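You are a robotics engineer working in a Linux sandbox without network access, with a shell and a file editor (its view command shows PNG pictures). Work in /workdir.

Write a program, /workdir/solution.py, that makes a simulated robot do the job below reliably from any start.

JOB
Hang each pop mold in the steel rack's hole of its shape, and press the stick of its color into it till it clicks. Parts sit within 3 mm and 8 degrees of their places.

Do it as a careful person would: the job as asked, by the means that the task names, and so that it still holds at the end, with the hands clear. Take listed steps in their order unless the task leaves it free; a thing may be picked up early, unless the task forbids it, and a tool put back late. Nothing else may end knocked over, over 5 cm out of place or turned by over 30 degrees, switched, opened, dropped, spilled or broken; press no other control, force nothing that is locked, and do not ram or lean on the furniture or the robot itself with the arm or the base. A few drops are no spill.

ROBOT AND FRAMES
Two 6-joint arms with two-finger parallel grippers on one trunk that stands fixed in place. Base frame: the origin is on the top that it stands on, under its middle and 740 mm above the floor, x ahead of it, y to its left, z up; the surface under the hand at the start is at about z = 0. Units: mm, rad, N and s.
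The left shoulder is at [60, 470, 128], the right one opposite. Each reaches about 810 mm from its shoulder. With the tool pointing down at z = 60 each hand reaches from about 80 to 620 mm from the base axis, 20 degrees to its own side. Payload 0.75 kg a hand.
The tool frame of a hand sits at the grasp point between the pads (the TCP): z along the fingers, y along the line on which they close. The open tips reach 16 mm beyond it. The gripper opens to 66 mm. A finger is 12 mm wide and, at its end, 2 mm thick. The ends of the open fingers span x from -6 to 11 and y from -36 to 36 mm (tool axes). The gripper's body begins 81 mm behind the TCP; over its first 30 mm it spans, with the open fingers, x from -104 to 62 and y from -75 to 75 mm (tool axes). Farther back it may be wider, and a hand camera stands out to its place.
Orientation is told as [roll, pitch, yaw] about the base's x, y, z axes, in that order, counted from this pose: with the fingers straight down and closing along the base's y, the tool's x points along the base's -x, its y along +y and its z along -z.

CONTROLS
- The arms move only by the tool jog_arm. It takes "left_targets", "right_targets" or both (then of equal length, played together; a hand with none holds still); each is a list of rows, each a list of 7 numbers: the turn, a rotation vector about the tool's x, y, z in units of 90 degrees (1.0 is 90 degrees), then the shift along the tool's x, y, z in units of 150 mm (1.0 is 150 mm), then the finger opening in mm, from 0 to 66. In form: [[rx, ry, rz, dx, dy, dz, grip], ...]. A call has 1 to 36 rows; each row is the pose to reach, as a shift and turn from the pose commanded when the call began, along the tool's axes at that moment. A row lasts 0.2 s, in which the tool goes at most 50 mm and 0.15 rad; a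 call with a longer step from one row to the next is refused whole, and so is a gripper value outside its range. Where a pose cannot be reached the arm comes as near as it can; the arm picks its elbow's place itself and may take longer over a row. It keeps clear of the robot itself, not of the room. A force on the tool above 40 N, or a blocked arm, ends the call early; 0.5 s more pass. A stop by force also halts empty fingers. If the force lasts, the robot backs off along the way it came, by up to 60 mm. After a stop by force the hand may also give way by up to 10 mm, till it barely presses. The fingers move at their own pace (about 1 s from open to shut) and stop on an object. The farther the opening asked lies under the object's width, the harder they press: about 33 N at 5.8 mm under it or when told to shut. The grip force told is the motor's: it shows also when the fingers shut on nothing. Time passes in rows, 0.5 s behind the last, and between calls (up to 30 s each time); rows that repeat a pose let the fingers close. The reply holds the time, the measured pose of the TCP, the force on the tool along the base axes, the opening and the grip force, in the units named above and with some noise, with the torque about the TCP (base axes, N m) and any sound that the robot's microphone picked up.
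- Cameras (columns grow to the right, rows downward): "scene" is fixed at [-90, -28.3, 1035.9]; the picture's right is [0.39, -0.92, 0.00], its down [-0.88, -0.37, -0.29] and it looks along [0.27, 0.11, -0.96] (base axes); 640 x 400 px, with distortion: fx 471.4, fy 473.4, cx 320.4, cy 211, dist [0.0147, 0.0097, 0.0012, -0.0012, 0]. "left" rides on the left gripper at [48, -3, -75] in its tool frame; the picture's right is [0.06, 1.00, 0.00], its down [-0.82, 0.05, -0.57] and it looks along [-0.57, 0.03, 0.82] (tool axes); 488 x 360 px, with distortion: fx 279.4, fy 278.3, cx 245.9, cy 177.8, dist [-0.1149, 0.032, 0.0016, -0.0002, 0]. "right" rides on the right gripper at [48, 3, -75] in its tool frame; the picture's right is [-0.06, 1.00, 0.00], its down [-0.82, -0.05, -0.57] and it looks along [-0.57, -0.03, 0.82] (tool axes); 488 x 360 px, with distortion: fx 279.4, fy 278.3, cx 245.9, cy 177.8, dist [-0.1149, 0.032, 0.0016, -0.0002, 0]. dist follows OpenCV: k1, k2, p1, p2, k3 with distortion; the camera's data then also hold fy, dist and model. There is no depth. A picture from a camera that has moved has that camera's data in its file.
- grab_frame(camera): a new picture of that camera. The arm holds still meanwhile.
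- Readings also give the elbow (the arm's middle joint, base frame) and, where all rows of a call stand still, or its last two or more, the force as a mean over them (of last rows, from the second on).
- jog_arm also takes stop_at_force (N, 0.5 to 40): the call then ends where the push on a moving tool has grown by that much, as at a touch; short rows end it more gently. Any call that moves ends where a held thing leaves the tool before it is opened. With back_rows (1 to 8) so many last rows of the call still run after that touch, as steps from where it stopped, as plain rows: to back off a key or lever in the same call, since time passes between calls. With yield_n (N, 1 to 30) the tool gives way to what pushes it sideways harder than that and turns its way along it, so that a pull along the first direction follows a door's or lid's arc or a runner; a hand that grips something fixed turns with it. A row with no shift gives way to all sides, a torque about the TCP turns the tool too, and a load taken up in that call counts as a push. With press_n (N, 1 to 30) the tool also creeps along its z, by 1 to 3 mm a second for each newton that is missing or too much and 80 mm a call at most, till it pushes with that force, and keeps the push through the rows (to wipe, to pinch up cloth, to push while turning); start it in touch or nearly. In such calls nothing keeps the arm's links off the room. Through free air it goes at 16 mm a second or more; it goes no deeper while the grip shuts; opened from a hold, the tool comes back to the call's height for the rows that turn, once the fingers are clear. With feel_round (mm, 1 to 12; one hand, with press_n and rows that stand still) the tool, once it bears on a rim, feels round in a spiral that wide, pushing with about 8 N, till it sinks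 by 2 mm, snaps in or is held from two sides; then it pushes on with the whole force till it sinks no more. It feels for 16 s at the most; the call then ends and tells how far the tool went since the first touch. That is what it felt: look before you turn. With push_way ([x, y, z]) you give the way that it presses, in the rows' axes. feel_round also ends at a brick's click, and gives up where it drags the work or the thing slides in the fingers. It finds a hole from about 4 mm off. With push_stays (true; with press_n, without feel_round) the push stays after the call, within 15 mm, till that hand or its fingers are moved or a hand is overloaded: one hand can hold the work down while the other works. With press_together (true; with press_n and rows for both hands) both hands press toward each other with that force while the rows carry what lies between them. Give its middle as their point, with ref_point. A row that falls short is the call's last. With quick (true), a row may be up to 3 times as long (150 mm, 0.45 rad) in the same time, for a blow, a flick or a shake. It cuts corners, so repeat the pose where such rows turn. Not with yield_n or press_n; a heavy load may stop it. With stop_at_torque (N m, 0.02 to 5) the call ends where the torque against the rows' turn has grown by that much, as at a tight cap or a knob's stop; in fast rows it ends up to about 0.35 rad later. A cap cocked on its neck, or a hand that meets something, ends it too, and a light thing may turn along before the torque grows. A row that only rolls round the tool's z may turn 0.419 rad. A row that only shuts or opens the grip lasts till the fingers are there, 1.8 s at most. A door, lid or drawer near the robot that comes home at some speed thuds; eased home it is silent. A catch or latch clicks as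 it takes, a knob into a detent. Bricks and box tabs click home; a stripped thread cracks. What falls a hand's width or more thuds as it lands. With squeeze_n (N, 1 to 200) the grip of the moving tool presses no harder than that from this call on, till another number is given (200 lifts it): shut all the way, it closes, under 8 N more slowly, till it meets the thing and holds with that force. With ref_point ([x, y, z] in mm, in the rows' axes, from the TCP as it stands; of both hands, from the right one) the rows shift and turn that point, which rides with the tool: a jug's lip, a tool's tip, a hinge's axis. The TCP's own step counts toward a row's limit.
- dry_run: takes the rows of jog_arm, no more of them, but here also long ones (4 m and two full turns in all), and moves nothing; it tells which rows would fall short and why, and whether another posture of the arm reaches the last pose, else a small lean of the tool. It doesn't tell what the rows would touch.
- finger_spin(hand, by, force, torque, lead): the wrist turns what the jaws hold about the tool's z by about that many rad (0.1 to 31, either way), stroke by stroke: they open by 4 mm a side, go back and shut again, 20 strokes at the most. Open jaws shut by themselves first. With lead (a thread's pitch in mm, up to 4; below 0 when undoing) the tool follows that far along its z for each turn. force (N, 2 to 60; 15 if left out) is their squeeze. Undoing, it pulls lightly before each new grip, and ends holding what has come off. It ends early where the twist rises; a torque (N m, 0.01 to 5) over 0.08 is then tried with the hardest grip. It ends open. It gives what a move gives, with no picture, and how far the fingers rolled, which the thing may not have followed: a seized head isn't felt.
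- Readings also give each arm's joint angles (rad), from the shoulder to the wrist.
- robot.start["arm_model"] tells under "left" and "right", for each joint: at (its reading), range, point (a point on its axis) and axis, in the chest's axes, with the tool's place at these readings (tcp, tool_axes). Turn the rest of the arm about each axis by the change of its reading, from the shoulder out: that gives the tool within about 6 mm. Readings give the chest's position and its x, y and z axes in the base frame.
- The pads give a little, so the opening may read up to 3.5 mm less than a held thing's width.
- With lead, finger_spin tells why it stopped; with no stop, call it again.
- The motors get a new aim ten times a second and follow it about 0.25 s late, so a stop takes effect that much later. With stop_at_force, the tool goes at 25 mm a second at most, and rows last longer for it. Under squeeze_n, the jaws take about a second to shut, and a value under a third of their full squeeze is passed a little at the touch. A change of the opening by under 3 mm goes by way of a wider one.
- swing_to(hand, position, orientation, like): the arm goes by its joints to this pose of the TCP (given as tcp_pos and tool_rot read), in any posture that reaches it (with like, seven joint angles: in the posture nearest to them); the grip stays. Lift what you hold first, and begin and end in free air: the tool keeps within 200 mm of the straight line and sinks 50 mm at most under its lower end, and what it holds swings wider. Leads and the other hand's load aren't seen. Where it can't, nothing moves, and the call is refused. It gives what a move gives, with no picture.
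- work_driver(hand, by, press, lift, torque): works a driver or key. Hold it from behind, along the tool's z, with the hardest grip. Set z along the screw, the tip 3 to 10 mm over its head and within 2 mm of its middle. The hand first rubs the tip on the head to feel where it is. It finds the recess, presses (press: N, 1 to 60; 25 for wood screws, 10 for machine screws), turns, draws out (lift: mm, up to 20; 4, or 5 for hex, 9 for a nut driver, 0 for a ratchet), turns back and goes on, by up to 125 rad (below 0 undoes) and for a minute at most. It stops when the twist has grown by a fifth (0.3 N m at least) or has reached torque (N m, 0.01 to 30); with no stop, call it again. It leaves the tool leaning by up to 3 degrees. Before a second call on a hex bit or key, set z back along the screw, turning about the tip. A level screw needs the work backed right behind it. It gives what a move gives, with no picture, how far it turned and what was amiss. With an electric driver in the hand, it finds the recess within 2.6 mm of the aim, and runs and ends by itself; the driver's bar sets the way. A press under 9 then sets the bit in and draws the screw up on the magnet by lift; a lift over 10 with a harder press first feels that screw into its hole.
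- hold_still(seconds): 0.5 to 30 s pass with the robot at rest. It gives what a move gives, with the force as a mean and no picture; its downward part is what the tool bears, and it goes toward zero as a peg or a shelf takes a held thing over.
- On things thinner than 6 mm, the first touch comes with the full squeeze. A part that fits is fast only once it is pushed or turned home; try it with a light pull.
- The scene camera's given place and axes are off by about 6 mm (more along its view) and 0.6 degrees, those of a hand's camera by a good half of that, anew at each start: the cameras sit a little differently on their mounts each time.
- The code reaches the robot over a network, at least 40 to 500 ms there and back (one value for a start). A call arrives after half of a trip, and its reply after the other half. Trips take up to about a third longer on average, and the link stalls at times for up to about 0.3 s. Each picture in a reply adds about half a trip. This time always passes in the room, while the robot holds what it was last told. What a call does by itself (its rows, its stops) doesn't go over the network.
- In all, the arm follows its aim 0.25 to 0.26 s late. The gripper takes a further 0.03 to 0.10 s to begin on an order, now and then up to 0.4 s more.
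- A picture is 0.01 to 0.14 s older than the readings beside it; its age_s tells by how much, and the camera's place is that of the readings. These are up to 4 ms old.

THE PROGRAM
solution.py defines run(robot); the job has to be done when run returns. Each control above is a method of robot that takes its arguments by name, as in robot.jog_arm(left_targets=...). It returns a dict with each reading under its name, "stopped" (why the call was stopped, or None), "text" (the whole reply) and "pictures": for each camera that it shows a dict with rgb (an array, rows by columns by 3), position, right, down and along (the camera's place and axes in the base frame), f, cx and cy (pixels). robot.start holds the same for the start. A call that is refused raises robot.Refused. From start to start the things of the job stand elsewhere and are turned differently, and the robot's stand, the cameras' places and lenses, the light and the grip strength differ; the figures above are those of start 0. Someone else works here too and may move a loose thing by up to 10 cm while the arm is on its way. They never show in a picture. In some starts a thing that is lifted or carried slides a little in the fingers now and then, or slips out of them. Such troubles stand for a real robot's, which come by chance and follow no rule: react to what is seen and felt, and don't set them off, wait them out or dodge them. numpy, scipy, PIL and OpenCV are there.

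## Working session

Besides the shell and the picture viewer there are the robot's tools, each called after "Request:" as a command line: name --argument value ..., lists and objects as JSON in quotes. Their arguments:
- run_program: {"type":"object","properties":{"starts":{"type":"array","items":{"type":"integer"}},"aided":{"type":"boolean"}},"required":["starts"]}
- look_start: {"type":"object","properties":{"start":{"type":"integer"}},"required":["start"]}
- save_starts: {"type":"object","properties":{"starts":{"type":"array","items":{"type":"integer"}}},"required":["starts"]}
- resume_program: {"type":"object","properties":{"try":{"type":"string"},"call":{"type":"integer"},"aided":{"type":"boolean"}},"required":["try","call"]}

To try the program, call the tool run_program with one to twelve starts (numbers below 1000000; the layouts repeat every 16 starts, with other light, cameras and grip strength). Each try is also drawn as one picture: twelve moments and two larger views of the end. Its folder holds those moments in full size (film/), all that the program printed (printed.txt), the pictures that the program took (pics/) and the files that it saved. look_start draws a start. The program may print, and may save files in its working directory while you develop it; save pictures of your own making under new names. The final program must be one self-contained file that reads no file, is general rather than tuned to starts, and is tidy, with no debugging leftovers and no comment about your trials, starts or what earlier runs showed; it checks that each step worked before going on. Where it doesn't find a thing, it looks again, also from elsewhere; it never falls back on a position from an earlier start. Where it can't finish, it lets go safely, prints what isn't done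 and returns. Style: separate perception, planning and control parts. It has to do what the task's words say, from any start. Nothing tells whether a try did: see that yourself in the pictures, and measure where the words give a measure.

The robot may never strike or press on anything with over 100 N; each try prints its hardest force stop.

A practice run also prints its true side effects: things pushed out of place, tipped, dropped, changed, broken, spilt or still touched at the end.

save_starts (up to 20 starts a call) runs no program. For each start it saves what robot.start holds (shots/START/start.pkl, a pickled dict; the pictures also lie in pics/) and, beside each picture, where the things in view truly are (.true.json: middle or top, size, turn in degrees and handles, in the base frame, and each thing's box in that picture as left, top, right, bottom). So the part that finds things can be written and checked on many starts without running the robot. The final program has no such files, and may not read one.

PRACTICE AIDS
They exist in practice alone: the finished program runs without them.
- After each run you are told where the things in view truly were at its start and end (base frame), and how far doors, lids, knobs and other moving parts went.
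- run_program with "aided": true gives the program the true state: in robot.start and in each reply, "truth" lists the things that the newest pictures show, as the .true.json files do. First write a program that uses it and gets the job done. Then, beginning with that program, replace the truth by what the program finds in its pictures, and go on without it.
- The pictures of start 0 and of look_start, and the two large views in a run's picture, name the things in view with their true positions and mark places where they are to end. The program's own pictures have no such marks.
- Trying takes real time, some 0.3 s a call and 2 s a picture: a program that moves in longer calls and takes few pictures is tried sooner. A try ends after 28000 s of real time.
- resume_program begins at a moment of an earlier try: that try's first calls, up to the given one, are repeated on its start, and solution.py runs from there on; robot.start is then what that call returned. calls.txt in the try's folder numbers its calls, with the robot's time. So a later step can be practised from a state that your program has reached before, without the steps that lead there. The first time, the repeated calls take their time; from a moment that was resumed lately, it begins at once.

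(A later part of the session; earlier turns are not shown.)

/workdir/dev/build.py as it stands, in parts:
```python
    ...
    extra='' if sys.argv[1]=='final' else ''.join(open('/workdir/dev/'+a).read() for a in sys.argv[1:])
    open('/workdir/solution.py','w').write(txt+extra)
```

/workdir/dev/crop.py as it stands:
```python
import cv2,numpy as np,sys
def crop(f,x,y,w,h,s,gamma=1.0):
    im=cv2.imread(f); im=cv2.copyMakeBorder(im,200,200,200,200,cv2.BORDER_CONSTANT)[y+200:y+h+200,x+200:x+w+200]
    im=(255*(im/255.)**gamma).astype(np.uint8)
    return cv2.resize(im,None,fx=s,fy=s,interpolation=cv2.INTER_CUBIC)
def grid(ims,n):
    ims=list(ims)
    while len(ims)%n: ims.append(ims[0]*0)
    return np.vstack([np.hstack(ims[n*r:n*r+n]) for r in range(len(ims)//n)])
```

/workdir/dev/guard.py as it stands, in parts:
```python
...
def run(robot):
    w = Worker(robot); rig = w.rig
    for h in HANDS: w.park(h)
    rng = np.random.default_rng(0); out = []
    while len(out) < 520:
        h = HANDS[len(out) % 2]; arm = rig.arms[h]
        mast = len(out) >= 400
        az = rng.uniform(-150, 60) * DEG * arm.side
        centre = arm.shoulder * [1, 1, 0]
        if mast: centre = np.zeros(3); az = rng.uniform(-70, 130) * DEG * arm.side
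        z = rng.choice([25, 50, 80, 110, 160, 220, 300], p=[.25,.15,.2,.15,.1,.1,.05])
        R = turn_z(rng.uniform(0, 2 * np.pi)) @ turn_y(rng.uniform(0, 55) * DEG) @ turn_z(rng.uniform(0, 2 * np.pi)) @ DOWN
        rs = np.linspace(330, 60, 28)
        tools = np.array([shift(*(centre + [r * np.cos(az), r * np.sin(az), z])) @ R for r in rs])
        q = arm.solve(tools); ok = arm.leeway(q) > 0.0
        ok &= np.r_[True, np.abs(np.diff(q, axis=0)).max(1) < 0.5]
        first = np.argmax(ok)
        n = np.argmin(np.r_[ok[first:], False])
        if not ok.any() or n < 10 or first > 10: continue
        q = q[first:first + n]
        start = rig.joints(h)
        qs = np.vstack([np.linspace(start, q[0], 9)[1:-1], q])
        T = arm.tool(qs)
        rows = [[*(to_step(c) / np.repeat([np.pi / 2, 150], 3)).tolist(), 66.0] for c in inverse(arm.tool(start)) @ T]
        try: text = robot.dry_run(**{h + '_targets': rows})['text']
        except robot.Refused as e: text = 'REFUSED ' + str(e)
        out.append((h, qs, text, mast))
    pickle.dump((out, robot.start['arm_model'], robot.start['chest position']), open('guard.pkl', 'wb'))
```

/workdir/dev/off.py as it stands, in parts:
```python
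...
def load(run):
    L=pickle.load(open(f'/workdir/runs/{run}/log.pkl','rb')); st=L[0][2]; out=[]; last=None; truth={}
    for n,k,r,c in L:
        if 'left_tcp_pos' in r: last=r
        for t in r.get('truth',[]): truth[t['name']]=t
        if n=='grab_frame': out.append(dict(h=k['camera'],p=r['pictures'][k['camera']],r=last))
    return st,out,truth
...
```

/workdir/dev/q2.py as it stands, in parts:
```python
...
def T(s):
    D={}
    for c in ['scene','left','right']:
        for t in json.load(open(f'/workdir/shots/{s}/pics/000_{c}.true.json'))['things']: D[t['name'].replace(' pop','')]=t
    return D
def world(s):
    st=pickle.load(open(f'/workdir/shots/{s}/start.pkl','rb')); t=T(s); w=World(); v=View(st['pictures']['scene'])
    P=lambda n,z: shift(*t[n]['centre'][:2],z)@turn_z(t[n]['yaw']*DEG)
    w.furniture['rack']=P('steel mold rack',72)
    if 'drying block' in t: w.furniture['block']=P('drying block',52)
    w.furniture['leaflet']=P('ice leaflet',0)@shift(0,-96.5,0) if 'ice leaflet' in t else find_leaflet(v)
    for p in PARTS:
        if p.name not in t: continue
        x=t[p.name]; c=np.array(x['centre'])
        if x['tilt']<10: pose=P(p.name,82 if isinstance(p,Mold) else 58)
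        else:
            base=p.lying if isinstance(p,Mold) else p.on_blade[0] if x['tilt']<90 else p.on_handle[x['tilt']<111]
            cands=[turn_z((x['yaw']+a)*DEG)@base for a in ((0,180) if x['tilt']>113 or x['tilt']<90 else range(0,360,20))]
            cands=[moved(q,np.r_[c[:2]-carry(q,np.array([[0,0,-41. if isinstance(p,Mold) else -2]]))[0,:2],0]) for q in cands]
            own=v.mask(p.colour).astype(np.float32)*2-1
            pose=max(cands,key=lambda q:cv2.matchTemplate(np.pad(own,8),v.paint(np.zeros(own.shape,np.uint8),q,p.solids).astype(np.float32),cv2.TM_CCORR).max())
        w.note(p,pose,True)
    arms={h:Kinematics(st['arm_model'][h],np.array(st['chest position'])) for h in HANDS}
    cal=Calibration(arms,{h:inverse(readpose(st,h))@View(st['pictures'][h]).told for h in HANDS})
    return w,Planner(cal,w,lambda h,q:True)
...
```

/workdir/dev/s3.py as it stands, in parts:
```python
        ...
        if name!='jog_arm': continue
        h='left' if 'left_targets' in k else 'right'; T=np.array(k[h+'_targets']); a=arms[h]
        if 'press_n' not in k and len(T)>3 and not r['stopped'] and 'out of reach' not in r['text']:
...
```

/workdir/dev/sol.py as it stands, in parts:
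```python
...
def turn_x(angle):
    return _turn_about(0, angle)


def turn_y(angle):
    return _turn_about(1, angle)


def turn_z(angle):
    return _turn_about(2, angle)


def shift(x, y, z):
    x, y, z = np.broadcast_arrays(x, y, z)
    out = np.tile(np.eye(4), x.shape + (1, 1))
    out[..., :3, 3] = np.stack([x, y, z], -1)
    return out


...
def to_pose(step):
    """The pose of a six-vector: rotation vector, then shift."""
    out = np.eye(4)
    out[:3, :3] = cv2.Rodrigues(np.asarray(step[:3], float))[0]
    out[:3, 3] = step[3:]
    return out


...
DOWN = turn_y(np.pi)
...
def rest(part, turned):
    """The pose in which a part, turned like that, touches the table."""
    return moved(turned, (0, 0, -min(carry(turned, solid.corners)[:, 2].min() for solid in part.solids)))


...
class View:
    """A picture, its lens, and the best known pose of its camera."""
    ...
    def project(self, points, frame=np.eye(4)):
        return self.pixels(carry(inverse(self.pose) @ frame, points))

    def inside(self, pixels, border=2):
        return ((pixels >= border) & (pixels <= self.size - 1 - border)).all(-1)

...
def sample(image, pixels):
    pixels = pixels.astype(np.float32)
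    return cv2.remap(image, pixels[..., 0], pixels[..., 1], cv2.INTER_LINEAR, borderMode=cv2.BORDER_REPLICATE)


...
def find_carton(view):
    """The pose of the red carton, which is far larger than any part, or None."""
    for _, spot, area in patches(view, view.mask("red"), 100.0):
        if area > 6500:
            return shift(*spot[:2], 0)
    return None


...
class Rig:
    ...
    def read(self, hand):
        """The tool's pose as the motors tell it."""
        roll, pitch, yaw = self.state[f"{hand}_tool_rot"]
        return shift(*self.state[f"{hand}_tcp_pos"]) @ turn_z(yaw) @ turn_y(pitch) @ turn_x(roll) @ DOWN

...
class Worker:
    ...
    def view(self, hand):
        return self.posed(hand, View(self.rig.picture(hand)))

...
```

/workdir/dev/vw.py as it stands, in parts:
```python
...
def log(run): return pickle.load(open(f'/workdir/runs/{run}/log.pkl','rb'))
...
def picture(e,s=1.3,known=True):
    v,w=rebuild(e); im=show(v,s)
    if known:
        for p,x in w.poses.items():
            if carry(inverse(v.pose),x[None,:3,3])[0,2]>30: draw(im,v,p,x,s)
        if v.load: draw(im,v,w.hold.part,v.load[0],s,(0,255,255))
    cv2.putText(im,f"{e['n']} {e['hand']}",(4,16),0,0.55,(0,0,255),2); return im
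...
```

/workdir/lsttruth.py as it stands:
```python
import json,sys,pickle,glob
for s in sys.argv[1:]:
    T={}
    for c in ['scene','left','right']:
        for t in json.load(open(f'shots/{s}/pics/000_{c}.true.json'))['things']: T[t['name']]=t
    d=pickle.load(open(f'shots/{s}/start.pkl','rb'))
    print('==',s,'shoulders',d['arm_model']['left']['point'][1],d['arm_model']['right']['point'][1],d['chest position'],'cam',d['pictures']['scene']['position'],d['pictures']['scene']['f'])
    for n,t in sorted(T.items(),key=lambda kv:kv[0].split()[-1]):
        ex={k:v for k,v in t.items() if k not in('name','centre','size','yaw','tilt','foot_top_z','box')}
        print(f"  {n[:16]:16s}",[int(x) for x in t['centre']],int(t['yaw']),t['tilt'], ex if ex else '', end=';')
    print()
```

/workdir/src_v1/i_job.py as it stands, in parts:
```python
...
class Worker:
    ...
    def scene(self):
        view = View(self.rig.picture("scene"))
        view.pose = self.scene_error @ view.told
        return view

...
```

```bash
cd /workdir; sed -n 1,130p src/c_perception.py; cat src/d_calibration.py | sed -n 1,60p
```

```text
# =====================================================================================
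# Perception: one picture
# =====================================================================================

class View:
    """A picture, its lens, and the best known pose of its camera."""

    NEUTRAL, DARK = -1, -2

    def __init__(self, picture, pose=None):
        self.focal = np.array([picture["f"], picture.get("fy", picture["f"])], float)
        self.centre = np.array([picture["cx"], picture["cy"]], float)
        self.warp = np.array(picture.get("dist", np.zeros(5)), float)
        self.told = np.eye(4)
        self.told[:3] = np.array([picture[key] for key in ("right", "down", "along", "position")]).T
        self.told[:3, :3] = Rotation.from_matrix(self.told[:3, :3]).as_matrix()
        self.pose = self.told if pose is None else pose
        self.screens = []        # (pose, solid, margin) of the robot's own parts in sight
        self.load = None         # (pose, solids) of the part that the hand holds

        rgb = cv2.GaussianBlur(picture["rgb"].astype(np.float32), (0, 0), 0.6)
        self.size = np.array(rgb.shape[1::-1])
        high, low = rgb.max(2), rgb.min(2)
        pale = (high - low < 0.3 * high) & (high > 60) & (high < 250)
        white = np.percentile(rgb[pale], 70, axis=0) if pale.sum() > 500 else np.full(3, 170.0)
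        tint = np.median(rgb[pale] / rgb[pale].mean(1, keepdims=True), axis=0) if pale.sum() > 500 else np.ones(3)
        self.rgb = (rgb / (tint * white.mean())).astype(np.float32)      # the table is about 1
        self.grey = np.log(self.rgb.mean(2) + 0.06)
        hue, saturation, value = cv2.split(cv2.cvtColor(self.rgb, cv2.COLOR_RGB2HSV))
        off = np.stack([np.abs((hue - HUES[colour] + 180) % 360 - 180) for colour in COLOURS])
        coloured = (saturation > 0.27) & (saturation * value > 0.07) & (off.min(0) < 35)
        self.labels = np.where(coloured, off.argmin(0), np.where(value < 0.5, self.DARK, self.NEUTRAL))
        self.dark = (self.labels == self.DARK).astype(np.float32)

    def moved_to(self, pose):
        """The same camera, hand and load at another pose, to work out what it would see."""
        twin, change = copy.copy(self), pose @ inverse(self.pose)
        twin.pose = pose
        twin.screens = [(change @ place, solid, margin) for place, solid, margin in self.screens]
        twin.load = self.load and (change @ self.load[0], self.load[1])
        return twin

    def mask(self, colour):
        return self.labels == COLOURS.index(colour)

    def pixels(self, local):
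        """Pixels of points given in the camera's frame."""
        depth = np.maximum(local[..., 2], 1.0)
        x, y = np.clip(local[..., 0] / depth, -2.5, 2.5), np.clip(local[..., 1] / depth, -2.5, 2.5)
        k1, k2, p1, p2, k3 = self.warp
        r2 = x * x + y * y
        gain = 1 + r2 * (k1 + r2 * (k2 + r2 * k3))
        return np.stack([x * gain + 2 * p1 * x * y + p2 * (r2 + 2 * x * x),
                         y * gain + p1 * (r2 + 2 * y * y) + 2 * p2 * x * y], -1) * self.focal + self.centre

    def project(self, points, frame=np.eye(4)):
        return self.pixels(carry(inverse(self.pose) @ frame, points))

    def inside(self, pixels, border=2):
        return ((pixels >= border) & (pixels <= self.size - 1 - border)).all(-1)

    def at_height(self, pixel, z):
        """The point at that height which a pixel shows, or None above the horizon."""
        matrix = np.array([[self.focal[0], 0, self.centre[0]], [0, self.focal[1], self.centre[1]], [0, 0, 1]])
        flat = cv2.undistortPoints(np.array([[pixel]], float), matrix, self.warp)[0, 0]
        ray = self.pose[:3, :3] @ np.r_[flat, 1]
        return self.pose[:3, 3] + ray * (z - self.pose[2, 3]) / ray[2] if ray[2] < -0.1 else None

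    def unscreened(self, points, frame, screens=()):
        """Which points of a frame are in the picture and behind none of the screening solids."""
        world = carry(frame, points)
        local = carry(inverse(self.pose), world)
        free = (local[:, 2] > 20) & self.inside(self.pixels(local), 3)
        held = [(self.load[0], solid, 3.0) for solid in self.load[1]] if self.load else []
        for pose, solid, margin in [*self.screens, *held, *screens]:
            back = inverse(pose)
            free &= ~solid.blocks((back @ self.pose)[:3, 3], carry(back, world), margin)
        return free

    def paint(self, canvas, pose, solids, origin=(0, 0), scale=1.0):
        """Fill the silhouettes of convex solids."""
        for solid in solids:
            pixels = (self.project(solid.corners, pose) - origin + 0.5) * scale - 0.5
            hull = cv2.convexHull(np.round(np.clip(pixels, -2000, 2000) * 16).astype(np.int32))
            cv2.fillConvexPoly(canvas, hull, 1, cv2.LINE_8, 4)
        return canvas


def sample(image, pixels):
    pixels = pixels.astype(np.float32)
    return cv2.remap(image, pixels[..., 0], pixels[..., 1], cv2.INTER_LINEAR, borderMode=cv2.BORDER_REPLICATE)


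# =====================================================================================
# Perception: fitting a model's edges to a picture
# =====================================================================================

@dataclass
class Edges:
    """Points on a model's edges. An outline has the thing's colour to one side only."""
    points: np.ndarray
    tangents: np.ndarray
    outline: np.ndarray

    @classmethod
    def along(cls, corners, spacing, outline=False):
        """Evenly spread points along a closed line, kept clear of its corners."""
        sides = np.roll(corners, -1, 0) - corners
        lengths = np.linalg.norm(sides, axis=1)
        counts = np.maximum(np.round(lengths / spacing), lengths > 0.3 * spacing).astype(int)
        side = np.repeat(np.arange(len(corners)), counts)
        share = (np.concatenate([np.arange(count) for count in counts]) + 0.75) / (counts[side] + 0.5)
        return cls(corners[side] + sides[side] * share[:, None], unit(sides[side]), np.full(len(side), outline))

    @classmethod
    def join(cls, groups):
        return cls(*(np.concatenate([getattr(group, key) for group in groups])
                     for key in ("points", "tangents", "outline")))

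    def __getitem__(self, chosen):
        return Edges(self.points[chosen], self.tangents[chosen], self.outline[chosen])

    def __len__(self):
        return len(self.points)

    def in_picture(self, view, pose):
        """Their pixels and their normals in the picture."""
        pixels = view.project(self.points, pose)


# =====================================================================================
# Perception: calibrating the arms on the rack
# =====================================================================================

class Calibration:
    """What the motors' readings miss: each joint's zero and each hand camera's seat.

    Both are solved from sightings of the rack and of the fingers, together with the rack's pose.
    An arm's errors are six joint zeros, six for its camera's seat and six for its foot.
    """

    SPREAD = np.r_[np.array([0.6, 0.45, 0.35, 3, 2, 2.5]) * DEG, [0.3 * DEG] * 3, 2, 2, 4,
                   np.array([0.4, 0.4, 0.1]) * DEG, 1, 1, 1]
    RACK_JITTER = np.diag(np.r_[np.array([0.45, 0.15, 0.1]) * DEG, 0.25, 0.25, 0.5] ** 2)
    FINGER_JITTER = np.diag(np.r_[[0.15 * DEG] * 3, 0.4, 0.4, 0.8] ** 2)

    def __init__(self, arms, seats):
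        self.arms, self.seats = arms, seats
        self.errors = {hand: np.zeros(len(self.SPREAD)) for hand in HANDS}
        self.finger_sightings, self.rack_sightings, self.racks = [], [], []

    def links(self, hand, q, errors=None):
        """The true frames of the upper arm, the forearm and the tool for joint readings."""
        errors = self.errors[hand] if errors is None else errors
        foot = self._foot(hand, errors)
        return [foot @ link for link in self.arms[hand].links(q + errors[:6])]

    def _foot(self, hand, errors):
        place = shift(*self.arms[hand].shoulder[:2], 0)
        return place @ to_pose(errors[12:]) @ inverse(place)

    def tool(self, hand, q):
        return self.links(hand, q)[2]

    def seat(self, hand):
        """The camera's true pose in the tool's frame."""
        return self.seats[hand] @ to_pose(self.errors[hand][6:12])

    def joints(self, hand, tool):
        """The joint readings at which the tool truly has these poses."""
        errors = self.errors[hand]
        return self.arms[hand].solve(inverse(self._foot(hand, errors)) @ tool) - errors[:6]

    @property
    def rack(self):
        x, y, angle = self.racks[-1]
        return shift(x, y, RACK_TOP) @ turn_z(angle)

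    def rack_stands_at(self, pose):
        """Begin a new account of the rack's pose: it was first found, or has been moved."""
        self.racks.append(np.array([pose[0, 3], pose[1, 3], heading(pose[:3, 0])]))

    @staticmethod
    def _whitener(information, jitter):
        spread = np.linalg.inv(information + np.diag([10.0] * 3 + [1e-3] * 3)) + jitter
        return np.linalg.inv(np.linalg.cholesky(spread))

    def add_fingers(self, hand, camera, fit):
```

```bash
cd /workdir/dev; cat > w1.py <<'E'
from off import *
import glob
def edge(view):
    xs,ys=np.arange(-50,700,10.0),np.arange(500,820,4.0)
    pixels=view.project(np.array([[[x,y,0] for y in ys] for x in xs]))
    bare=cv2.erode((view.labels==View.NEUTRAL).astype(np.float32),np.ones((7,7)))
    usable=(sample(bare,pixels)>0.99)&view.inside(pixels)
    grey=sample(view.grey,pixels)
    usable=usable[:,:-4]&usable[:,4:]
    steps=np.clip(grey[:,:-4]-grey[:,4:],-0.1,0.1)*usable
    score=steps.sum(0)/np.sqrt(np.maximum(usable.sum(0),20))
    return ys[2:-2],score,usable.sum(0)
for s in range(16):
    st=pickle.load(open(f'/workdir/shots/{s}/start.pkl','rb')); v=View(st['pictures']['scene'])
    y,sc,n=edge(v); i=sc.argmax(); rest=sc[np.abs(y-y[i])>24]
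    print(s,y[i],round(sc[i],2),n[i],'next',round(rest.max(),2),y[np.abs(y-y[i])>24][rest.argmax()],'carton',None if find_carton(v) is None else np.round(find_carton(v)[:2,3]))
for r in sorted(glob.glob('/workdir/runs/011*')):
    out=[]
    for f in sorted(glob.glob(r+'/pics/*scene.png'))[:4]:
        import json
        p=json.load(open(f[:-4]+'.json')); p['rgb']=cv2.imread(f)[...,::-1]
        y,sc,n=edge(View(p)); i=sc.argmax(); out.append((int(y[i]),round(float(sc[i]),2),round(float(sc[np.abs(y-y[i])>24].max()),2)))
    print(r[-7:],int(r[-2:])%16,out)
E
python3 w1.py
```

```text
0 696.0 0.54 29 next 0.03 652.0 carton None
1 676.0 0.71 51 next 0.02 508.0 carton [676. 510.]
2 668.0 0.78 61 next 0.02 564.0 carton [686. 506.]
3 744.0 0.71 51 next 0.18 508.0 carton [694. 584.]
4 740.0 0.58 50 next 0.05 520.0 carton [758. 655.]
5 676.0 0.33 34 next 0.03 568.0 carton [686. 533.]
6 536.0 0.73 54 next 0.08 508.0 carton [670. 379.]
7 748.0 0.47 22 next 0.02 700.0 carton [603. 543.]
8 764.0 0.67 60 next 0.05 564.0 carton [676. 595.]
9 664.0 0.5 25 next 0.07 508.0 carton None
10 656.0 0.55 31 next 0.1 520.0 carton [660. 488.]
11 548.0 0.69 47 next 0.0 624.0 carton [649. 382.]
12 696.0 0.27 12 next 0.02 508.0 carton [674. 509.]
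13 736.0 0.85 72 next 0.1 508.0 carton [655. 583.]
14 564.0 0.66 43 next 0.03 516.0 carton [666. 389.]
15 648.0 0.66 43 next 0.09 532.0 carton [692. 499.]
start17 1 [(620, 0.69, 0.08), (620, 0.81, 0.03), (620, 0.81, 0.03), (620, 0.81, 0.03)]
start18 2 [(640, 0.71, 0.04), (640, 0.75, 0.03), (640, 0.75, 0.03), (640, 0.75, 0.03)]
start19 3 [(736, 0.53, 0.21), (736, 0.72, 0.17), (736, 0.72, 0.17), (736, 0.72, 0.17)]
start20 4 [(728, 0.87, 0.07), (736, 0.74, 0.08), (736, 0.74, 0.08), (736, 0.74, 0.08)]
start22 6 [(524, 0.61, 0.01), (524, 0.63, 0.02), (524, 0.63, 0.03), (524, 0.63, 0.03)]
start24 8 [(536, 0.09, 0.09), (744, 0.4, 0.08), (744, 0.38, 0.08), (744, 0.38, 0.08)]
start25 9 [(644, 0.71, 0.04), (640, 0.72, 0.05), (644, 0.73, 0.04), (644, 0.73, 0.04)]
start26 10 [(600, 0.46, -0.03), (600, 0.54, 0.01), (600, 0.52, 0.0), (600, 0.55, 0.01)]
start27 11 [(508, 0.0, 0.0), (532, 0.01, 0.0), (532, 0.01, 0.0), (528, 0.01, 0.0)]
start29 13 [(756, 0.87, 0.07), (764, 0.66, 0.09), (764, 0.67, 0.09), (764, 0.67, 0.08)]
start30 14 [(552, 0.71, 0.06), (552, 0.73, 0.09), (552, 0.73, 0.09), (552, 0.73, 0.09)]
start31 15 [(648, 0.25, 0.1), (636, 0.42, 0.08), (636, 0.42, 0.08), (636, 0.42, 0.07)]
```

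```bash
cd /workdir; awk '$1>=485 && $1<=506' runs/011_start25/say.txt | cut -c1-200 | head -40; echo; awk '$1>=345 && $1<=440' runs/011_start31/say.txt | cut -c1-200; python3 lsttruth.py 9 15
```

```text
485 dry right hand would fall short: row 16, 17, 18 (row 16: the arm would meet the robot's body; short by 14.0 mm and 0.0 rad; no clear posture reaches the last pose from here)
487 dry right hand would fall short: row 16, 17, 18 (row 16: the arm would meet the robot's body; short by 9.0 mm and 0.0 rad; no clear posture reaches the last pose from here)
489 dry right hand would fall short: row 16, 17, 18 (row 16: the arm would meet the robot's body; short by 11.0 mm and 0.0 rad; no clear posture reaches the last pose from here)
491 dry right hand would fall short: row 16, 17, 18 (row 16: the arm would meet the robot's body; short by 8.0 mm and 0.0 rad; no clear posture reaches the last pose from here; i
493 dry right hand would fall short: row 16, 17, 18 (row 16: the arm would meet the robot's body; short by 14.0 mm and 0.0 rad; no clear posture reaches the last pose from here)
495 dry right hand would fall short: row 16, 17, 18 (row 16: the arm would meet the robot's body; short by 16.0 mm and 0.0 rad; no clear posture reaches the last pose from here)
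497 dry right hand would fall short: row 16, 17, 18 (row 16: the arm would meet the robot's body; short by 14.0 mm and 0.0 rad; no clear posture reaches the last pose from here)
499 dry right hand would fall short: row 16, 17, 18 (row 16: the arm would meet the robot's body; short by 9.0 mm and 0.0 rad; no clear posture reaches the last pose from here)
501 dry right hand would fall short: row 16, 17, 18 (row 16: the arm would meet the robot's body; short by 11.0 mm and 0.0 rad; no clear posture reaches the last pose from here)
503 dry right hand would fall short: row 16, 17, 18 (row 16: the arm would meet the robot's body; short by 8.0 mm and 0.0 rad; no clear posture reaches the last pose from here; i
504 SETBACK green stick Impasse('there is no way to take the green stick')
506 found yellow stick right [ 397.4 -315.    26.3] 118

345   hold 20.8 [0.6 0.3 0.4 0.8 0.1 2.2]
347     adv 1.27 [0.3 0.7 1.2] 1.02
348     adv 1.22 [ 0.4 -1.1  1.3] 1.37
350     adv -0.27 [-0.3  0.5 -0.3] 0.52
352     adv -0.97 [-0.2 -0.4 -0.5] 0.44
353   pre-press [-0.6 -0.2  1.6] [2.8, -2.0, 0.1]
354 HEARD/STOP snap None
354   press 8 False [-0.  -0.7 -2. ] [-0.4, -0.7, 8.8] snap None
355   eased [-0.1 -0.6 -1.9] [-0.5, 1.8, 4.0]
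360 seated purple stick left [0.8 0.2 0.  9.1]
363 found red stick right [ 432.4 -182.5   26.1] 117
365 pick red stick right slant 9 tilt 108 21.6 to [  40.  -180.    23.9] 63 False
367   last look [-0.1  0.   1.  -0.   0.5  0.1]
373     adv -1.6 [ 0.1  0.4 -0.2] 0.47
375     adv 1.07 [ 0.  -0.7  1.3] 0.99
377   gripped 21.1
379   hold 21.1 None
380 put red stick [  40.  -180.    23.9] False
383   hold 21.1 None
385     adv 9.37 [1.8 4.1 9.4] 7.16
386 SETBACK red stick Setback('the red stick met something on its way down')
388   hold 21.0 None
389 put red stick [  40.  -180.    23.9] False
391   hold 21.0 None
394     adv 6.7 [0.5 4.9 6.4] 5.85
395 SETBACK red stick Setback('the red stick met something on its way down')
397   hold 21.0 [  0.1 -39.3  -1.2   6.3   0.1   2.8]
397 lay down red stick [  70.  -135.    23.9]
401     adv -0.42 [ 0.  -1.3 -0.3] 1.27
403     adv -0.57 [ 0.1 -0.8 -0.7] 1.04
405     adv 1.03 [0.1 0.8 1. ] 0.92
410 found red stick right [  70.  -135.8   23.4] 63
412 pick red stick right slant 9 tilt 72 21.6 to [  40.  -180.    23.9] 63 False
414   last look [ 0.   0.1  1.1 -0.   0.4  0.2]
419     adv 0.18 [ 0.9 -0.8 -0. ] 1.27
421     adv 0.0 [-0.2  0.7  0.1] 0.75
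423   gripped 20.9
425   hold 20.9 [ 0.3  0.5  0.8 -0.7  0.   0.4]
426 put red stick [  40.  -180.    23.9] False
428   hold 20.9 [ 0.  -0.  -0.   0.   0.  -0.1]
431     adv 0.73 [ 0.  -0.8 -1.7] 1.34
433     adv 2.38 [0.4 0.2 0.1] 0.55
434     adv -0.4 [-0.9  0.  -0.4] 1.07
439 found red stick right [  39.1 -179.7   23.3] 63
440 dry left hand would fall short: row 15, 16, 17, 18 (row 15: the arm would meet the other arm; short by 57.0 mm and 0.105 rad; another posture of the arm reaches the last pose
== 9 shoulders [60.0, 470.0, 0.0] [60.0, -470.0, 0.0] [0.1, 0.1, 128.0] cam [ -87.1 -329.3 1038.6] 473.9
  drying block     [219, -241, 26] -90 0 ;  ice pop leaflet  [641, -85, 133] -86 0 ;  red pop mold     [25, 290, 41] 102 0 ;  yellow pop mold  [31, 213, 41] -101 0 ;  green pop mold   [443, 240, 41] 154 0 ;  purple pop mold  [288, 302, 41] -54 0 ;  orange pop mold  [394, 108, 41] -60 0 ;  steel mold rack  [239, -45, 36] 11 0 ;  red pop stick    [151, -213, 56] 41 4 ;  yellow pop stick [392, -317, 27] -6 116 ;  green pop stick  [203, -404, 23] -34 63 ;  purple pop stick [114, -254, 27] -92 116 ;  orange pop stick [487, -177, 27] 92 116 ;
== 15 shoulders [60.0, 470.0, 0.0] [60.0, -470.0, 0.0] [-0.0, 0.2, 128.0] cam [  76.2  205.  1159.1] 450.9
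  drying block     [245, -305, 26] -90 0 ;  ice pop leaflet  [599, -86, 133] -103 0 ;  red pop mold     [59, 255, 41] 83 0 ;  yellow pop mold  [261, 217, 41] 102 0 ;  green pop mold   [346, 325, 41] 56 0 ;  purple pop mold  [354, 160, 41] 151 0 ;  orange pop mold  [239, 511, 41] -119 0 ;  steel mold rack  [227, -17, 36] -90 0 ;  red pop stick    [430, -190, 27] 154 116 ;  yellow pop stick [282, -465, 27] 106 116 ;  green pop stick  [410, -34, 27] 82 116 ;  purple pop stick [153, -143, 27] -154 109 ;  orange pop stick [456, -85, 27] 80 116 ;
```

```bash
cd /workdir; grep -n "green stick" runs/011_start25/say.txt | cut -c1-160; grep -c dry runs/011_start25/say.txt; awk '$1>=440 && $1<=500' runs/011_start31/say.txt | cut -c1-130 | head -14; awk '$1>=585 && $1<=625' runs/011_start31/say.txt | cut -c1-130| head -30; cd dev; python3 - <<'E'
from vw import *
import vw
d=log('011_start31'); V={e['n']:e for e in d['views']}
ims=[picture(V[n],1.0) for n in (379,388,397)]
del d,V
d=log('011_start25'); V={e['n']:e for e in d['views']}
ns=[n for n in V if 370<n<506]; print(ns)
E
```

```text
17:43 room {'rack': array([245.2, -45.1]), 'block': array([ 223.8, -241.7]), 'leaflet': array([ 551.5, -105.1]), 'carton': array([674.5, 482.5])} [5.5 1.1 0. ] 
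210:480 found green stick right [ 207.4 -405.7   24.7] 63
223:504 SETBACK green stick Impasse('there is no way to take the green stick')
327:706 found green stick right [ 207.2 -406.1   24.3] 63
340:730 SETBACK green stick Impasse('there is no way to take the green stick')
346:744 found green stick right [ 207.3 -406.1   24.5] 64
359:768 SETBACK green stick Impasse('there is no way to take the green stick')
97
440 dry left hand would fall short: row 15, 16, 17, 18 (row 15: the arm would meet the other arm; short by 57.0 mm and 0.105 rad; 
441 pick red stick left slant 43 tilt 20 21.6 to [224.   49.4  91.1] 0 True
445   last look [ 0.2 -0.1  2.2  1.2 -1.5  0.4]
451     adv -0.69 [-0.4 -0.3 -0.4] 0.51
453     adv -0.16 [ 0.1  0.3 -0.3] 0.34
455   gripped 21.3
457   hold 21.3 [-0.   0.1  0.  -1.  -0.2  0.9]
458 put red stick [224.   49.4  91.1] True
460   home seen True [0.5 0.4 0.9]
463   hold 21.3 [-1.7 -0.3  3.3  0.3 -0.5 -0.3]
465     adv -0.35 [-0.4  1.  -0.3] 1.2
466     adv 2.43 [ 0.1 -0.   2.4] 1.27
467     adv -0.16 [-0.4  0.4 -0.2] 0.62
472     adv 0.38 [ 0.2 -0.5  0.5] 0.5
586   last look [ 0.1 -0.1  0.9  0.4  0.5 -0.3]
592     adv -1.13 [ 0.7  0.6 -0.6] 1.17
595     adv -0.51 [ 0.6 -0.3 -0.1] 0.42
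597   gripped 11.1
598 HEARD/STOP None stopped in row 9 (right hand): the held thing left the tool; the commanded pose is now the measured one
598 SETBACK green stick Setback('the right arm was stopped: stopped in row 9 (right hand): the held thing left the tool; the comma
601   hold 0.1 None
602 SETBACK None Setback('the green stick is not in the fingers')
604 found green stick right [407.2 -29.2  26.6] 117
606 pick green stick right slant 1 tilt 116 11.8 to [ 385.  -120.    25.8] 116 False
609   last look [-0.6 -0.1 -3.6  0.2 -0.6  0.4]
613     adv 0.2 [ 0.4 -0.3  0.2] 0.54
615     adv -1.35 [-0.2 -0.  -1.6] 0.92
617   gripped 10.8
619   hold 10.8 [ 0.3 -0.7 -0.2  0.8 -0.  -1.6]
620 put green stick [ 385.  -120.    25.8] False
622   hold 10.8 None
625     adv -0.72 [-1.1 -0.1  0.2] 1.06
[377, 379, 384, 388, 395, 399, 408, 412, 415, 422, 430, 442, 447, 450, 457, 460, 462, 478, 480]
```

```bash
cd /workdir/dev; cat > tr.py <<'E'
# changes of the true places over a run
import pickle,sys,numpy as np
d=pickle.load(open(f'/workdir/runs/{sys.argv[1]}/thin.pkl','rb')); last={}
for i,(n,k,e) in enumerate(d['log']):
    for t in e.get('truth',[]):
        if not any(w in t['name'] for w in sys.argv[2:]): continue
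        s=(*t['centre'],t['yaw'],t['tilt'])
        if t['name'] not in last or np.abs(np.subtract(s,last[t['name']][1])).max()>0.9:
            print(last.get(t['name'],[0])[0],'->',i+1,t['name'],s); 
            last[t['name']]=[i+1,s]
        last[t['name']][0]=i+1
E
python3 tr.py 011_start31 rack block; python3 tr.py 011_start25 rack block; python3 tr.py 011_start31 "red pop stick" | sed -n 1,12p
```

```text
0 -> 3 steel mold rack (227.0, -17.0, 36.0, -90.0, 0)
0 -> 3 drying block (245.0, -305.0, 26.0, -90.0, 0)
748 -> 772 steel mold rack (226.0, -21.0, 36.0, -90.0, 0)
0 -> 3 steel mold rack (239.0, -45.0, 36.0, 11.0, 0)
0 -> 3 drying block (219.0, -241.0, 26.0, -90.0, 0)
317 -> 337 steel mold rack (239.0, -44.0, 36.0, 10.0, 0)
0 -> 3 red pop stick (430.0, -190.0, 27.0, 154.0, 116)
371 -> 379 red pop stick (429.0, -192.0, 85.0, 155.0, 68)
379 -> 383 red pop stick (49.0, -165.0, 94.0, 147.0, 13)
383 -> 388 red pop stick (45.0, -173.0, 84.0, 149.0, 20)
388 -> 391 red pop stick (48.0, -167.0, 94.0, 149.0, 19)
391 -> 397 red pop stick (43.0, -179.0, 83.0, 150.0, 26)
397 -> 410 red pop stick (69.0, -138.0, 23.0, 179.0, 62)
417 -> 425 red pop stick (69.0, -137.0, 110.0, 178.0, 62)
425 -> 428 red pop stick (40.0, -181.0, 112.0, 148.0, 62)
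428 -> 439 red pop stick (37.0, -182.0, 23.0, 149.0, 62)
448 -> 457 red pop stick (35.0, -182.0, 111.0, 149.0, 63)
457 -> 460 red pop stick (191.0, 23.0, 154.0, -169.0, 29)
```

```bash
cd /workdir; awk '$1>=735 && $1<=786' runs/011_start31/say.txt | cut -c1-150; echo; awk '$1>=313 && $1<=340' runs/011_start25/say.txt | cut -c1-150; cd dev; python3 - <<'E'
from vw import *
d=log('011_start31'); V={e['n']:e for e in d['views']}
ims=[picture(V[n],1.0) for n in (367,371,379,383,388,397)]
cv2.imwrite('/workdir/view/a.png',grid(ims,3))
E
```

```text
738     adv 0.13 [0.2 0.  0. ] 0.29
739     adv 0.23 [ 0.1 -0.1  0.3] 0.21
741   gripped 20.7
743   hold 20.7 [-0.1 -1.3  0.   0.5  0.1  0.2]
744 put yellow stick [ 228.  -142.9   91.7] True
746   home seen True [-0.8 -0.1 -0.3]
748   hold 20.7 [-0.1 -0.4  0.2  0.3 -0.1 -0.2]
751     adv 0.06 [-0.2  0.2  0.1] 0.44
752     adv 0.28 [-0.2  1.4  0.3] 1.45
754     adv -0.94 [-0.4 -0.7  0. ] 0.69
761     adv -0.52 [-0.3  1.6 -0.7] 1.83
762 HEARD/STOP snap None
762   pre-press [0.7 1.4 4.8] [-0.4, 3.3, 4.0]
763   press 8 False [0.7 1.3 4.7] [-1.6, -0.4, 8.2] None None
764   press 13 True [-1.  -0.7  4.8] [0.5, 9.0, 8.1] None None
765   press 19 True [-0.3 -1.4  4.6] [-0.3, 1.7, 7.6] None None
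766   press 26 True [-0.3 -5.9  4.9] [0.2, 4.1, 8.5] None None
767   eased [-0.7 -6.5  5.2] [1.3, 3.9, 4.0]
772 seated yellow stick right [4.7 0.7 0.  6.4]
775 seated purple stick left [3.  0.8 0.1 6.9]
777 seated red stick left [4.  0.3 0.1 2.3]
780 seated orange stick right [1.9 3.5 0.  2.8]
782 seated green stick right [0.8 4.  0.  3.2]
784 seated yellow stick right [5.1 0.4 0.  8. ]
786 real 1909 cpu 122 sim 1519.6 placed 10

313 put purple stick [120.5 -67.   92.8] True
315   home seen True [-0.6 -1.7 -1.5]
317   hold 20.9 [-0.4 -0.6 -0.7  0.3  0.1 -0.4]
320     adv 0.26 [-0.7 -0.8 -0.2] 1.25
321     adv 0.1 [-0.5  0.   0.1] 0.53
322     adv 0.09 [0.6 0.7 0.1] 1.03
329     adv 0.59 [ 0.2 -0.4 -0.1] 0.56
330   pre-press [-1.4 -0.6  0.6] [-0.4, -0.2, -0.3]
331 HEARD/STOP snap None
331   press 8 False [-1.   1.7 -1.1] [-1.0, -4.6, 10.4] snap None
332   eased [-1.1  1.4 -1.1] [-0.3, -2.0, 3.6]
337 seated purple stick right [2.1 1.7 0.  1.3]
339 found red stick right [ 157.6 -213.    59.8] 5
```

View /workdir/view/a.png

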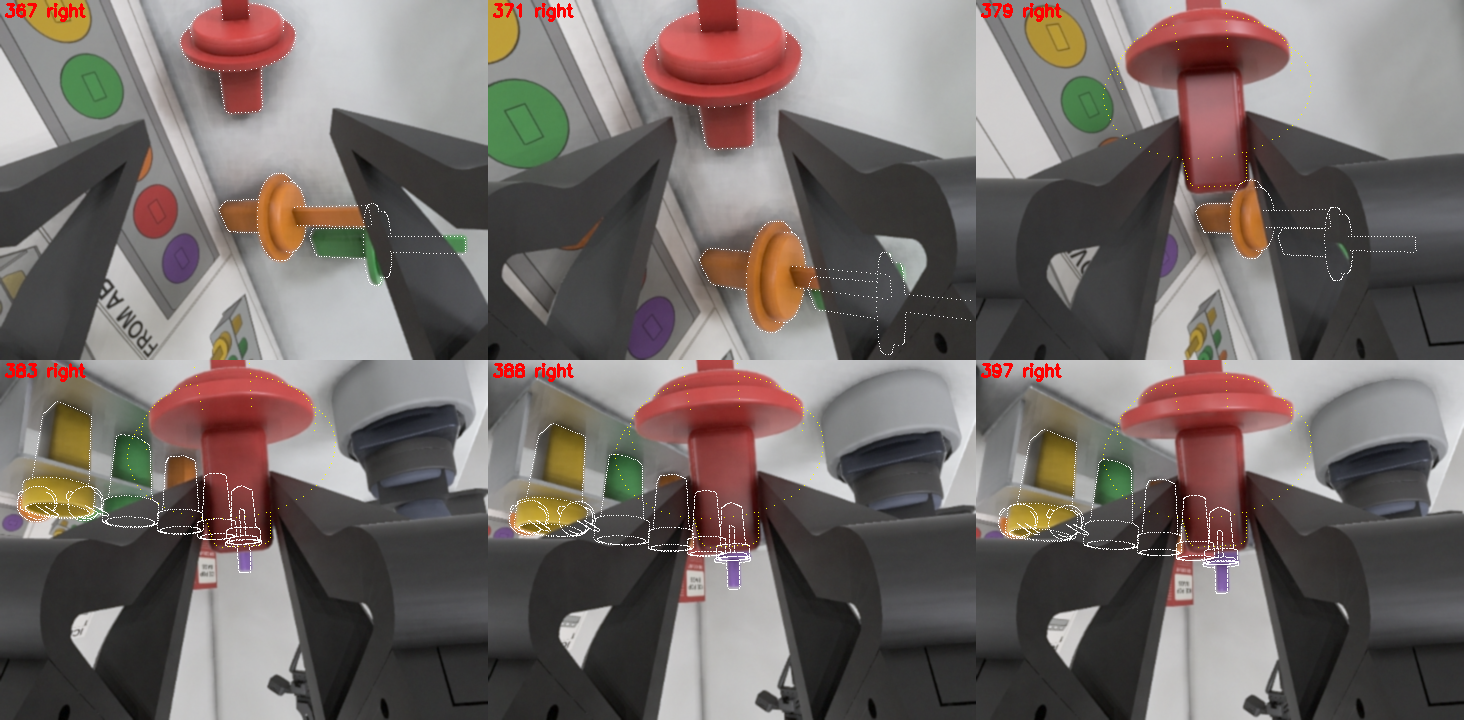

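```bash
cd /workdir/dev; cat guard.py | head -30; cat q2.py; python3 - <<'E'
from vw import *
np.set_printoptions(precision=2,suppress=True,linewidth=200)
d=pickle.load(open('/workdir/runs/011_start25/thin.pkl','rb')); L=d['log']
st=[e for n,k,e in L[:481] if n=='jog_arm'][-1]
def read(s,hand):
    roll,pitch,yaw=s[f'{hand}_tool_rot']; return shift(*s[f'{hand}_tcp_pos'])@turn_z(yaw)@turn_y(pitch)@turn_x(roll)@DOWN
T0=read(st,'right')
V={e['n']:e for e in d['views']}; P=V[506]['poses']['green stick'] if 506 in V else None
print(P)
for i in range(480,504):
    n,k,e=L[i]
    if n=='dry_run':
        hh='left' if 'left_targets' in k else 'right'
        r=np.array(k[hh+'_targets'][-2]); T=T0@to_pose(r[:6]*np.repeat([np.pi/2,150],3))
        print(i+1,hh,np.round(T[:3,3]),'z',T[:3,2],'x',T[:3,0],'y',T[:3,1],r[6],e['text'][:12], e['text'].split('short by')[1][:30] if 'short by' in e['text'] else '')
print(L[490][2]['text'])
E
```

```text
# ---- dev only: probe the self-collision guard
import pickle
def run(robot):
    w = Worker(robot); rig = w.rig
    for h in HANDS: w.park(h)
    rng = np.random.default_rng(0); out = []
    while len(out) < 520:
        h = HANDS[len(out) % 2]; arm = rig.arms[h]
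        mast = len(out) >= 400
        az = rng.uniform(-150, 60) * DEG * arm.side
        centre = arm.shoulder * [1, 1, 0]
        if mast: centre = np.zeros(3); az = rng.uniform(-70, 130) * DEG * arm.side
        z = rng.choice([25, 50, 80, 110, 160, 220, 300], p=[.25,.15,.2,.15,.1,.1,.05])
        R = turn_z(rng.uniform(0, 2 * np.pi)) @ turn_y(rng.uniform(0, 55) * DEG) @ turn_z(rng.uniform(0, 2 * np.pi)) @ DOWN
        rs = np.linspace(330, 60, 28)
        tools = np.array([shift(*(centre + [r * np.cos(az), r * np.sin(az), z])) @ R for r in rs])
        q = arm.solve(tools); ok = arm.leeway(q) > 0.0
        ok &= np.r_[True, np.abs(np.diff(q, axis=0)).max(1) < 0.5]
        first = np.argmax(ok)
        n = np.argmin(np.r_[ok[first:], False])
        if not ok.any() or n < 10 or first > 10: continue
        q = q[first:first + n]
        start = rig.joints(h)
        qs = np.vstack([np.linspace(start, q[0], 9)[1:-1], q])
        T = arm.tool(qs)
        rows = [[*(to_step(c) / np.repeat([np.pi / 2, 150], 3)).tolist(), 66.0] for c in inverse(arm.tool(start)) @ T]
        try: text = robot.dry_run(**{h + '_targets': rows})['text']
        except robot.Refused as e: text = 'REFUSED ' + str(e)
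# offline: planner feasibility with true poses (stick heading from the scene survey)
from off import *
import json
def T(s):
    D={}
    for c in ['scene','left','right']:
        for t in json.load(open(f'/workdir/shots/{s}/pics/000_{c}.true.json'))['things']: D[t['name'].replace(' pop','')]=t
    return D
def world(s):
    st=pickle.load(open(f'/workdir/shots/{s}/start.pkl','rb')); t=T(s); w=World(); v=View(st['pictures']['scene'])
    P=lambda n,z: shift(*t[n]['centre'][:2],z)@turn_z(t[n]['yaw']*DEG)
    w.furniture['rack']=P('steel mold rack',72)
    if 'drying block' in t: w.furniture['block']=P('drying block',52)
    w.furniture['leaflet']=P('ice leaflet',0)@shift(0,-96.5,0) if 'ice leaflet' in t else find_leaflet(v)
    for p in PARTS:
        if p.name not in t: continue
        x=t[p.name]; c=np.array(x['centre'])
        if x['tilt']<10: pose=P(p.name,82 if isinstance(p,Mold) else 58)
        else:
            base=p.lying if isinstance(p,Mold) else p.on_blade[0] if x['tilt']<90 else p.on_handle[x['tilt']<111]
            cands=[turn_z((x['yaw']+a)*DEG)@base for a in ((0,180) if x['tilt']>113 or x['tilt']<90 else range(0,360,20))]
            cands=[moved(q,np.r_[c[:2]-carry(q,np.array([[0,0,-41. if isinstance(p,Mold) else -2]]))[0,:2],0]) for q in cands]
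            own=v.mask(p.colour).astype(np.float32)*2-1
            pose=max(cands,key=lambda q:cv2.matchTemplate(np.pad(own,8),v.paint(np.zeros(own.shape,np.uint8),q,p.solids).astype(np.float32),cv2.TM_CCORR).max())
        w.note(p,pose,True)
    arms={h:Kinematics(st['arm_model'][h],np.array(st['chest position'])) for h in HANDS}
    cal=Calibration(arms,{h:inverse(readpose(st,h))@View(st['pictures'][h]).told for h in HANDS})
    return w,Planner(cal,w,lambda h,q:True)
if __name__=='__main__':
  for s in map(int,sys.argv[1:]):
    w,pl=world(s); out=[]; t0=time.time()
    for p in PARTS:
        if p in w.poses:
            txt=p.name[0]+p.name.split()[1][0]+':'
            for _ in range(4):
                r=pl._route; costs=[]
                def spy(*a):
                    x=r(*a); costs.append(x[0] if x else np.inf); return x
                pl._route=spy; leg=pl.route(p); pl._route=r
                if leg is None: txt+='NONE'; break
                txt+=f"{leg.hand[0].upper()}{180-lean(leg.start@leg.grasp)/DEG:.0f}>{180-lean(leg.place@leg.grasp)/DEG:.0f}({min(costs):.0f})"
                w.note(p,leg.place,True)
                if leg.home: break
            out.append(txt)
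        w.note(p,w.home(p),True); w.placed.add(p)
    print(s,round(time.time()-t0),*out,flush=True)
[[   0.84    0.29   -0.46  207.44]
 [  -0.54    0.35   -0.77 -405.72]
 [  -0.06    0.89    0.45   24.73]
 [   0.      0.      0.      1.  ]]
481 right [ 195. -428.   41.] z [-0.07 -0.17 -0.98] x [-0.54 -0.82  0.18] y [-0.84  0.54 -0.03] 66.0 right hand w  14.0 mm and 0.0 rad; no clear
482 right [  24. -216.   39.] z [-0.13 -0.02 -0.99] x [-0.99  0.04  0.13] y [ 0.04  1.   -0.03] 66.0 every row is 
483 right [ 192. -428.   39.] z [ 0.02  0.02 -1.  ] x [-0.54 -0.84 -0.03] y [-0.84  0.54 -0.01] 66.0 right hand w  16.0 mm and 0.0 rad; no clear
484 right [  23. -214.   39.] z [ 0.09 -0.01 -1.  ] x [-1.    0.04 -0.09] y [ 0.04  1.   -0.01] 66.0 every row is 
485 right [ 192. -432.   42.] z [-0.07 -0.17 -0.98] x [ 0.54  0.82 -0.18] y [ 0.84 -0.54  0.03] 66.0 right hand w  14.0 mm and 0.0 rad; no clear
486 right [  22. -204.   39.] z [-0.11  0.06 -0.99] x [ 0.84 -0.53 -0.12] y [-0.53 -0.85  0.01] 66.0 every row is 
487 right [ 197. -426.   43.] z [-0.17 -0.34 -0.93] x [-0.51 -0.77  0.38] y [-0.84  0.54 -0.05] 66.0 right hand w  9.0 mm and 0.0 rad; no clear 
488 right [  24. -218.   39.] z [-0.34 -0.03 -0.94] x [-0.94  0.04  0.33] y [ 0.03  1.   -0.05] 66.0 every row is 
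489 right [ 195. -430.   45.] z [-0.17 -0.34 -0.93] x [ 0.51  0.77 -0.38] y [ 0.84 -0.54  0.05] 66.0 right hand w  11.0 mm and 0.0 rad; no clear
490 right [140. 105.  41.] z [ 0.21  0.29 -0.93] x [-0.5  -0.79 -0.36] y [-0.84  0.54 -0.02] 66.0 every row is 
491 right [ 197. -429.   45.] z [-0.26 -0.5  -0.83] x [ 0.47  0.69 -0.56] y [ 0.85 -0.53  0.06] 66.0 right hand w  8.0 mm and 0.0 rad; no clear 
492 right [271. 135.  40.] z [ 0.29  0.45 -0.84] x [-0.45 -0.71 -0.54] y [-0.85  0.53 -0.  ] 66.0 every row is 
493 right [ 195. -428.   41.] z [-0.07 -0.17 -0.98] x [-0.54 -0.82  0.18] y [-0.84  0.54 -0.03] 66.0 right hand w  14.0 mm and 0.0 rad; no clear
494 right [  24. -216.   39.] z [-0.13 -0.02 -0.99] x [-0.99  0.04  0.13] y [ 0.04  1.   -0.03] 66.0 every row is 
495 right [ 192. -428.   39.] z [ 0.02  0.02 -1.  ] x [-0.54 -0.84 -0.03] y [-0.84  0.54 -0.01] 66.0 right hand w  16.0 mm and 0.0 rad; no clear
496 right [  23. -214.   39.] z [ 0.09 -0.01 -1.  ] x [-1.    0.04 -0.09] y [ 0.04  1.   -0.01] 66.0 every row is 
497 right [ 192. -432.   42.] z [-0.07 -0.17 -0.98] x [ 0.54  0.82 -0.18] y [ 0.84 -0.54  0.03] 66.0 right hand w  14.0 mm and 0.0 rad; no clear
498 right [  22. -204.   39.] z [-0.11  0.06 -0.99] x [ 0.84 -0.53 -0.12] y [-0.53 -0.85  0.01] 66.0 every row is 
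499 right [ 197. -426.   43.] z [-0.17 -0.34 -0.93] x [-0.51 -0.77  0.38] y [-0.84  0.54 -0.05] 66.0 right hand w  9.0 mm and 0.0 rad; no clear 
500 right [  24. -218.   39.] z [-0.34 -0.03 -0.94] x [-0.94  0.04  0.33] y [ 0.03  1.   -0.05] 66.0 every row is 
501 right [ 195. -430.   45.] z [-0.17 -0.34 -0.93] x [ 0.51  0.77 -0.38] y [ 0.84 -0.54  0.05] 66.0 right hand w  11.0 mm and 0.0 rad; no clear
502 right [140. 105.  41.] z [ 0.21  0.29 -0.93] x [-0.5  -0.79 -0.36] y [-0.84  0.54 -0.02] 66.0 every row is 
503 right [ 197. -429.   45.] z [-0.26 -0.5  -0.83] x [ 0.47  0.69 -0.56] y [ 0.85 -0.53  0.06] 66.0 right hand w  8.0 mm and 0.0 rad; no clear 
504 right [271. 135.  40.] z [ 0.29  0.45 -0.84] x [-0.45 -0.71 -0.54] y [-0.85  0.53 -0.  ] 66.0 every row is 
right hand would fall short: row 16, 17, 18 (row 16: the arm would meet the robot's body; short by 8.0 mm and 0.0 rad; no clear posture reaches the last pose from here; it does with the tool turned by [0.244, 0.367, -0.279] rad about the base axes)
```

```bash
cd /workdir/dev; python3 - <<'E'
import pickle
d=pickle.load(open('/workdir/runs/011_start25/thin.pkl','rb')); L=d['log']
rows=[L[i][1]['right_targets'] for i in (480,482,484,486,490)]
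open('/workdir/solution.py','w').write('ROWS='+repr(rows)+'''
def short(t): return t.split('short by')[1][:8] if 'short by' in t else 'ok'
def run(robot):
    for actual in (66, 36.6, 30):
        if actual != 66: robot.jog_arm(right_targets=[[0,0,0,0,0,0,actual]]*6)
        for g in (66, 36.6, 30):
            print(actual, g, [short(robot.dry_run(right_targets=[r[:6]+[g] for r in rows])['text']) for rows in ROWS])
''')
E
sed -n 478,482p /workdir/runs/011_start25/calls.txt
```

```text
478 936.2 s grab_frame
479 939.8 s jog_arm
480 940.0 s grab_frame
481 941.7 s dry_run
482 941.9 s dry_run
```

Request:
resume_program --try "011_start25" --call 480 --aided true

```text
start 25: the program ran to its end; ended at 954 s after 47 calls; force stops 0; side effects: none; picture: runs/012_start25/film.png
truly, at the start (base frame, mm): steel mold rack middle [239.0, -45.0, 36.0], turned 11.0 degrees; red pop mold middle [25.0, 290.0, 41.0], turned 102.0 degrees; yellow pop mold middle [31.0, 213.0, 41.0], turned -101.0 degrees; green pop mold middle [443.0, 240.0, 41.0], turned 154.0 degrees; purple pop mold middle [288.0, 302.0, 41.0], turned -54.0 degrees; orange pop mold middle [394.0, 108.0, 41.0], turned -60.0 degrees; red pop stick middle [151.0, -213.0, 56.0], turned 41.0 degrees; yellow pop stick middle [392.0, -317.0, 27.0], turned -6.0 degrees; green pop stick middle [203.0, -404.0, 23.0], turned -34.0 degrees; purple pop stick middle [114.0, -254.0, 27.0], turned -92.0 degrees; orange pop stick middle [487.0, -177.0, 27.0], turned 92.0 degrees; drying block middle [219.0, -241.0, 26.0], turned -90.0 degrees; ice pop leaflet middle [641.0, -85.0, 133.0], turned -86.0 degrees
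truly, at the end (base frame, mm): steel mold rack middle [239.0, -44.0, 36.0], turned 10.0 degrees; yellow pop mold middle [365.0, -21.0, 49.0], turned 101.0 degrees; green pop mold middle [301.0, -32.0, 49.0], turned -170.0 degrees; purple pop mold middle [112.0, -67.0, 49.0], turned -109.0 degrees; orange pop mold middle [240.0, -44.0, 49.0], turned -50.0 degrees; red pop stick middle [176.0, -55.0, 88.0], turned 11.0 degrees; yellow pop stick middle [392.0, -317.0, 27.0], turned -6.0 degrees; green pop stick middle [203.0, -404.0, 23.0], turned -34.0 degrees; purple pop stick middle [112.0, -67.0, 88.0], turned 10.0 degrees; orange pop stick middle [240.0, -44.0, 88.0], turned -169.0 degrees; drying block middle [219.0, -241.0, 26.0], turned -90.0 degrees
66 66 [' 14.0 mm', ' 16.0 mm', ' 14.0 mm', ' 9.0 mm ', ' 8.0 mm ']
66 36.6 [' 14.0 mm', ' 16.0 mm', ' 14.0 mm', ' 9.0 mm ', ' 8.0 mm ']
66 30 [' 14.0 mm', ' 16.0 mm', ' 14.0 mm', ' 9.0 mm ', ' 8.0 mm ']
36.6 66 [' 36.0 mm', ' 45.0 mm', ' 38.0 mm', ' 4.0 mm ', 'ok']
36.6 36.6 [' 36.0 mm', ' 45.0 mm', ' 38.0 mm', ' 4.0 mm ', 'ok']
36.6 30 [' 36.0 mm', ' 45.0 mm', ' 38.0 mm', ' 4.0 mm ', 'ok']
30 66 [' 29.0 mm', ' 41.0 mm', ' 33.0 mm', 'ok', 'ok']
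30 36.6 [' 29.0 mm', ' 41.0 mm', ' 33.0 mm', 'ok', 'ok']
30 30 [' 29.0 mm', ' 41.0 mm', ' 33.0 mm', 'ok', 'ok']
```

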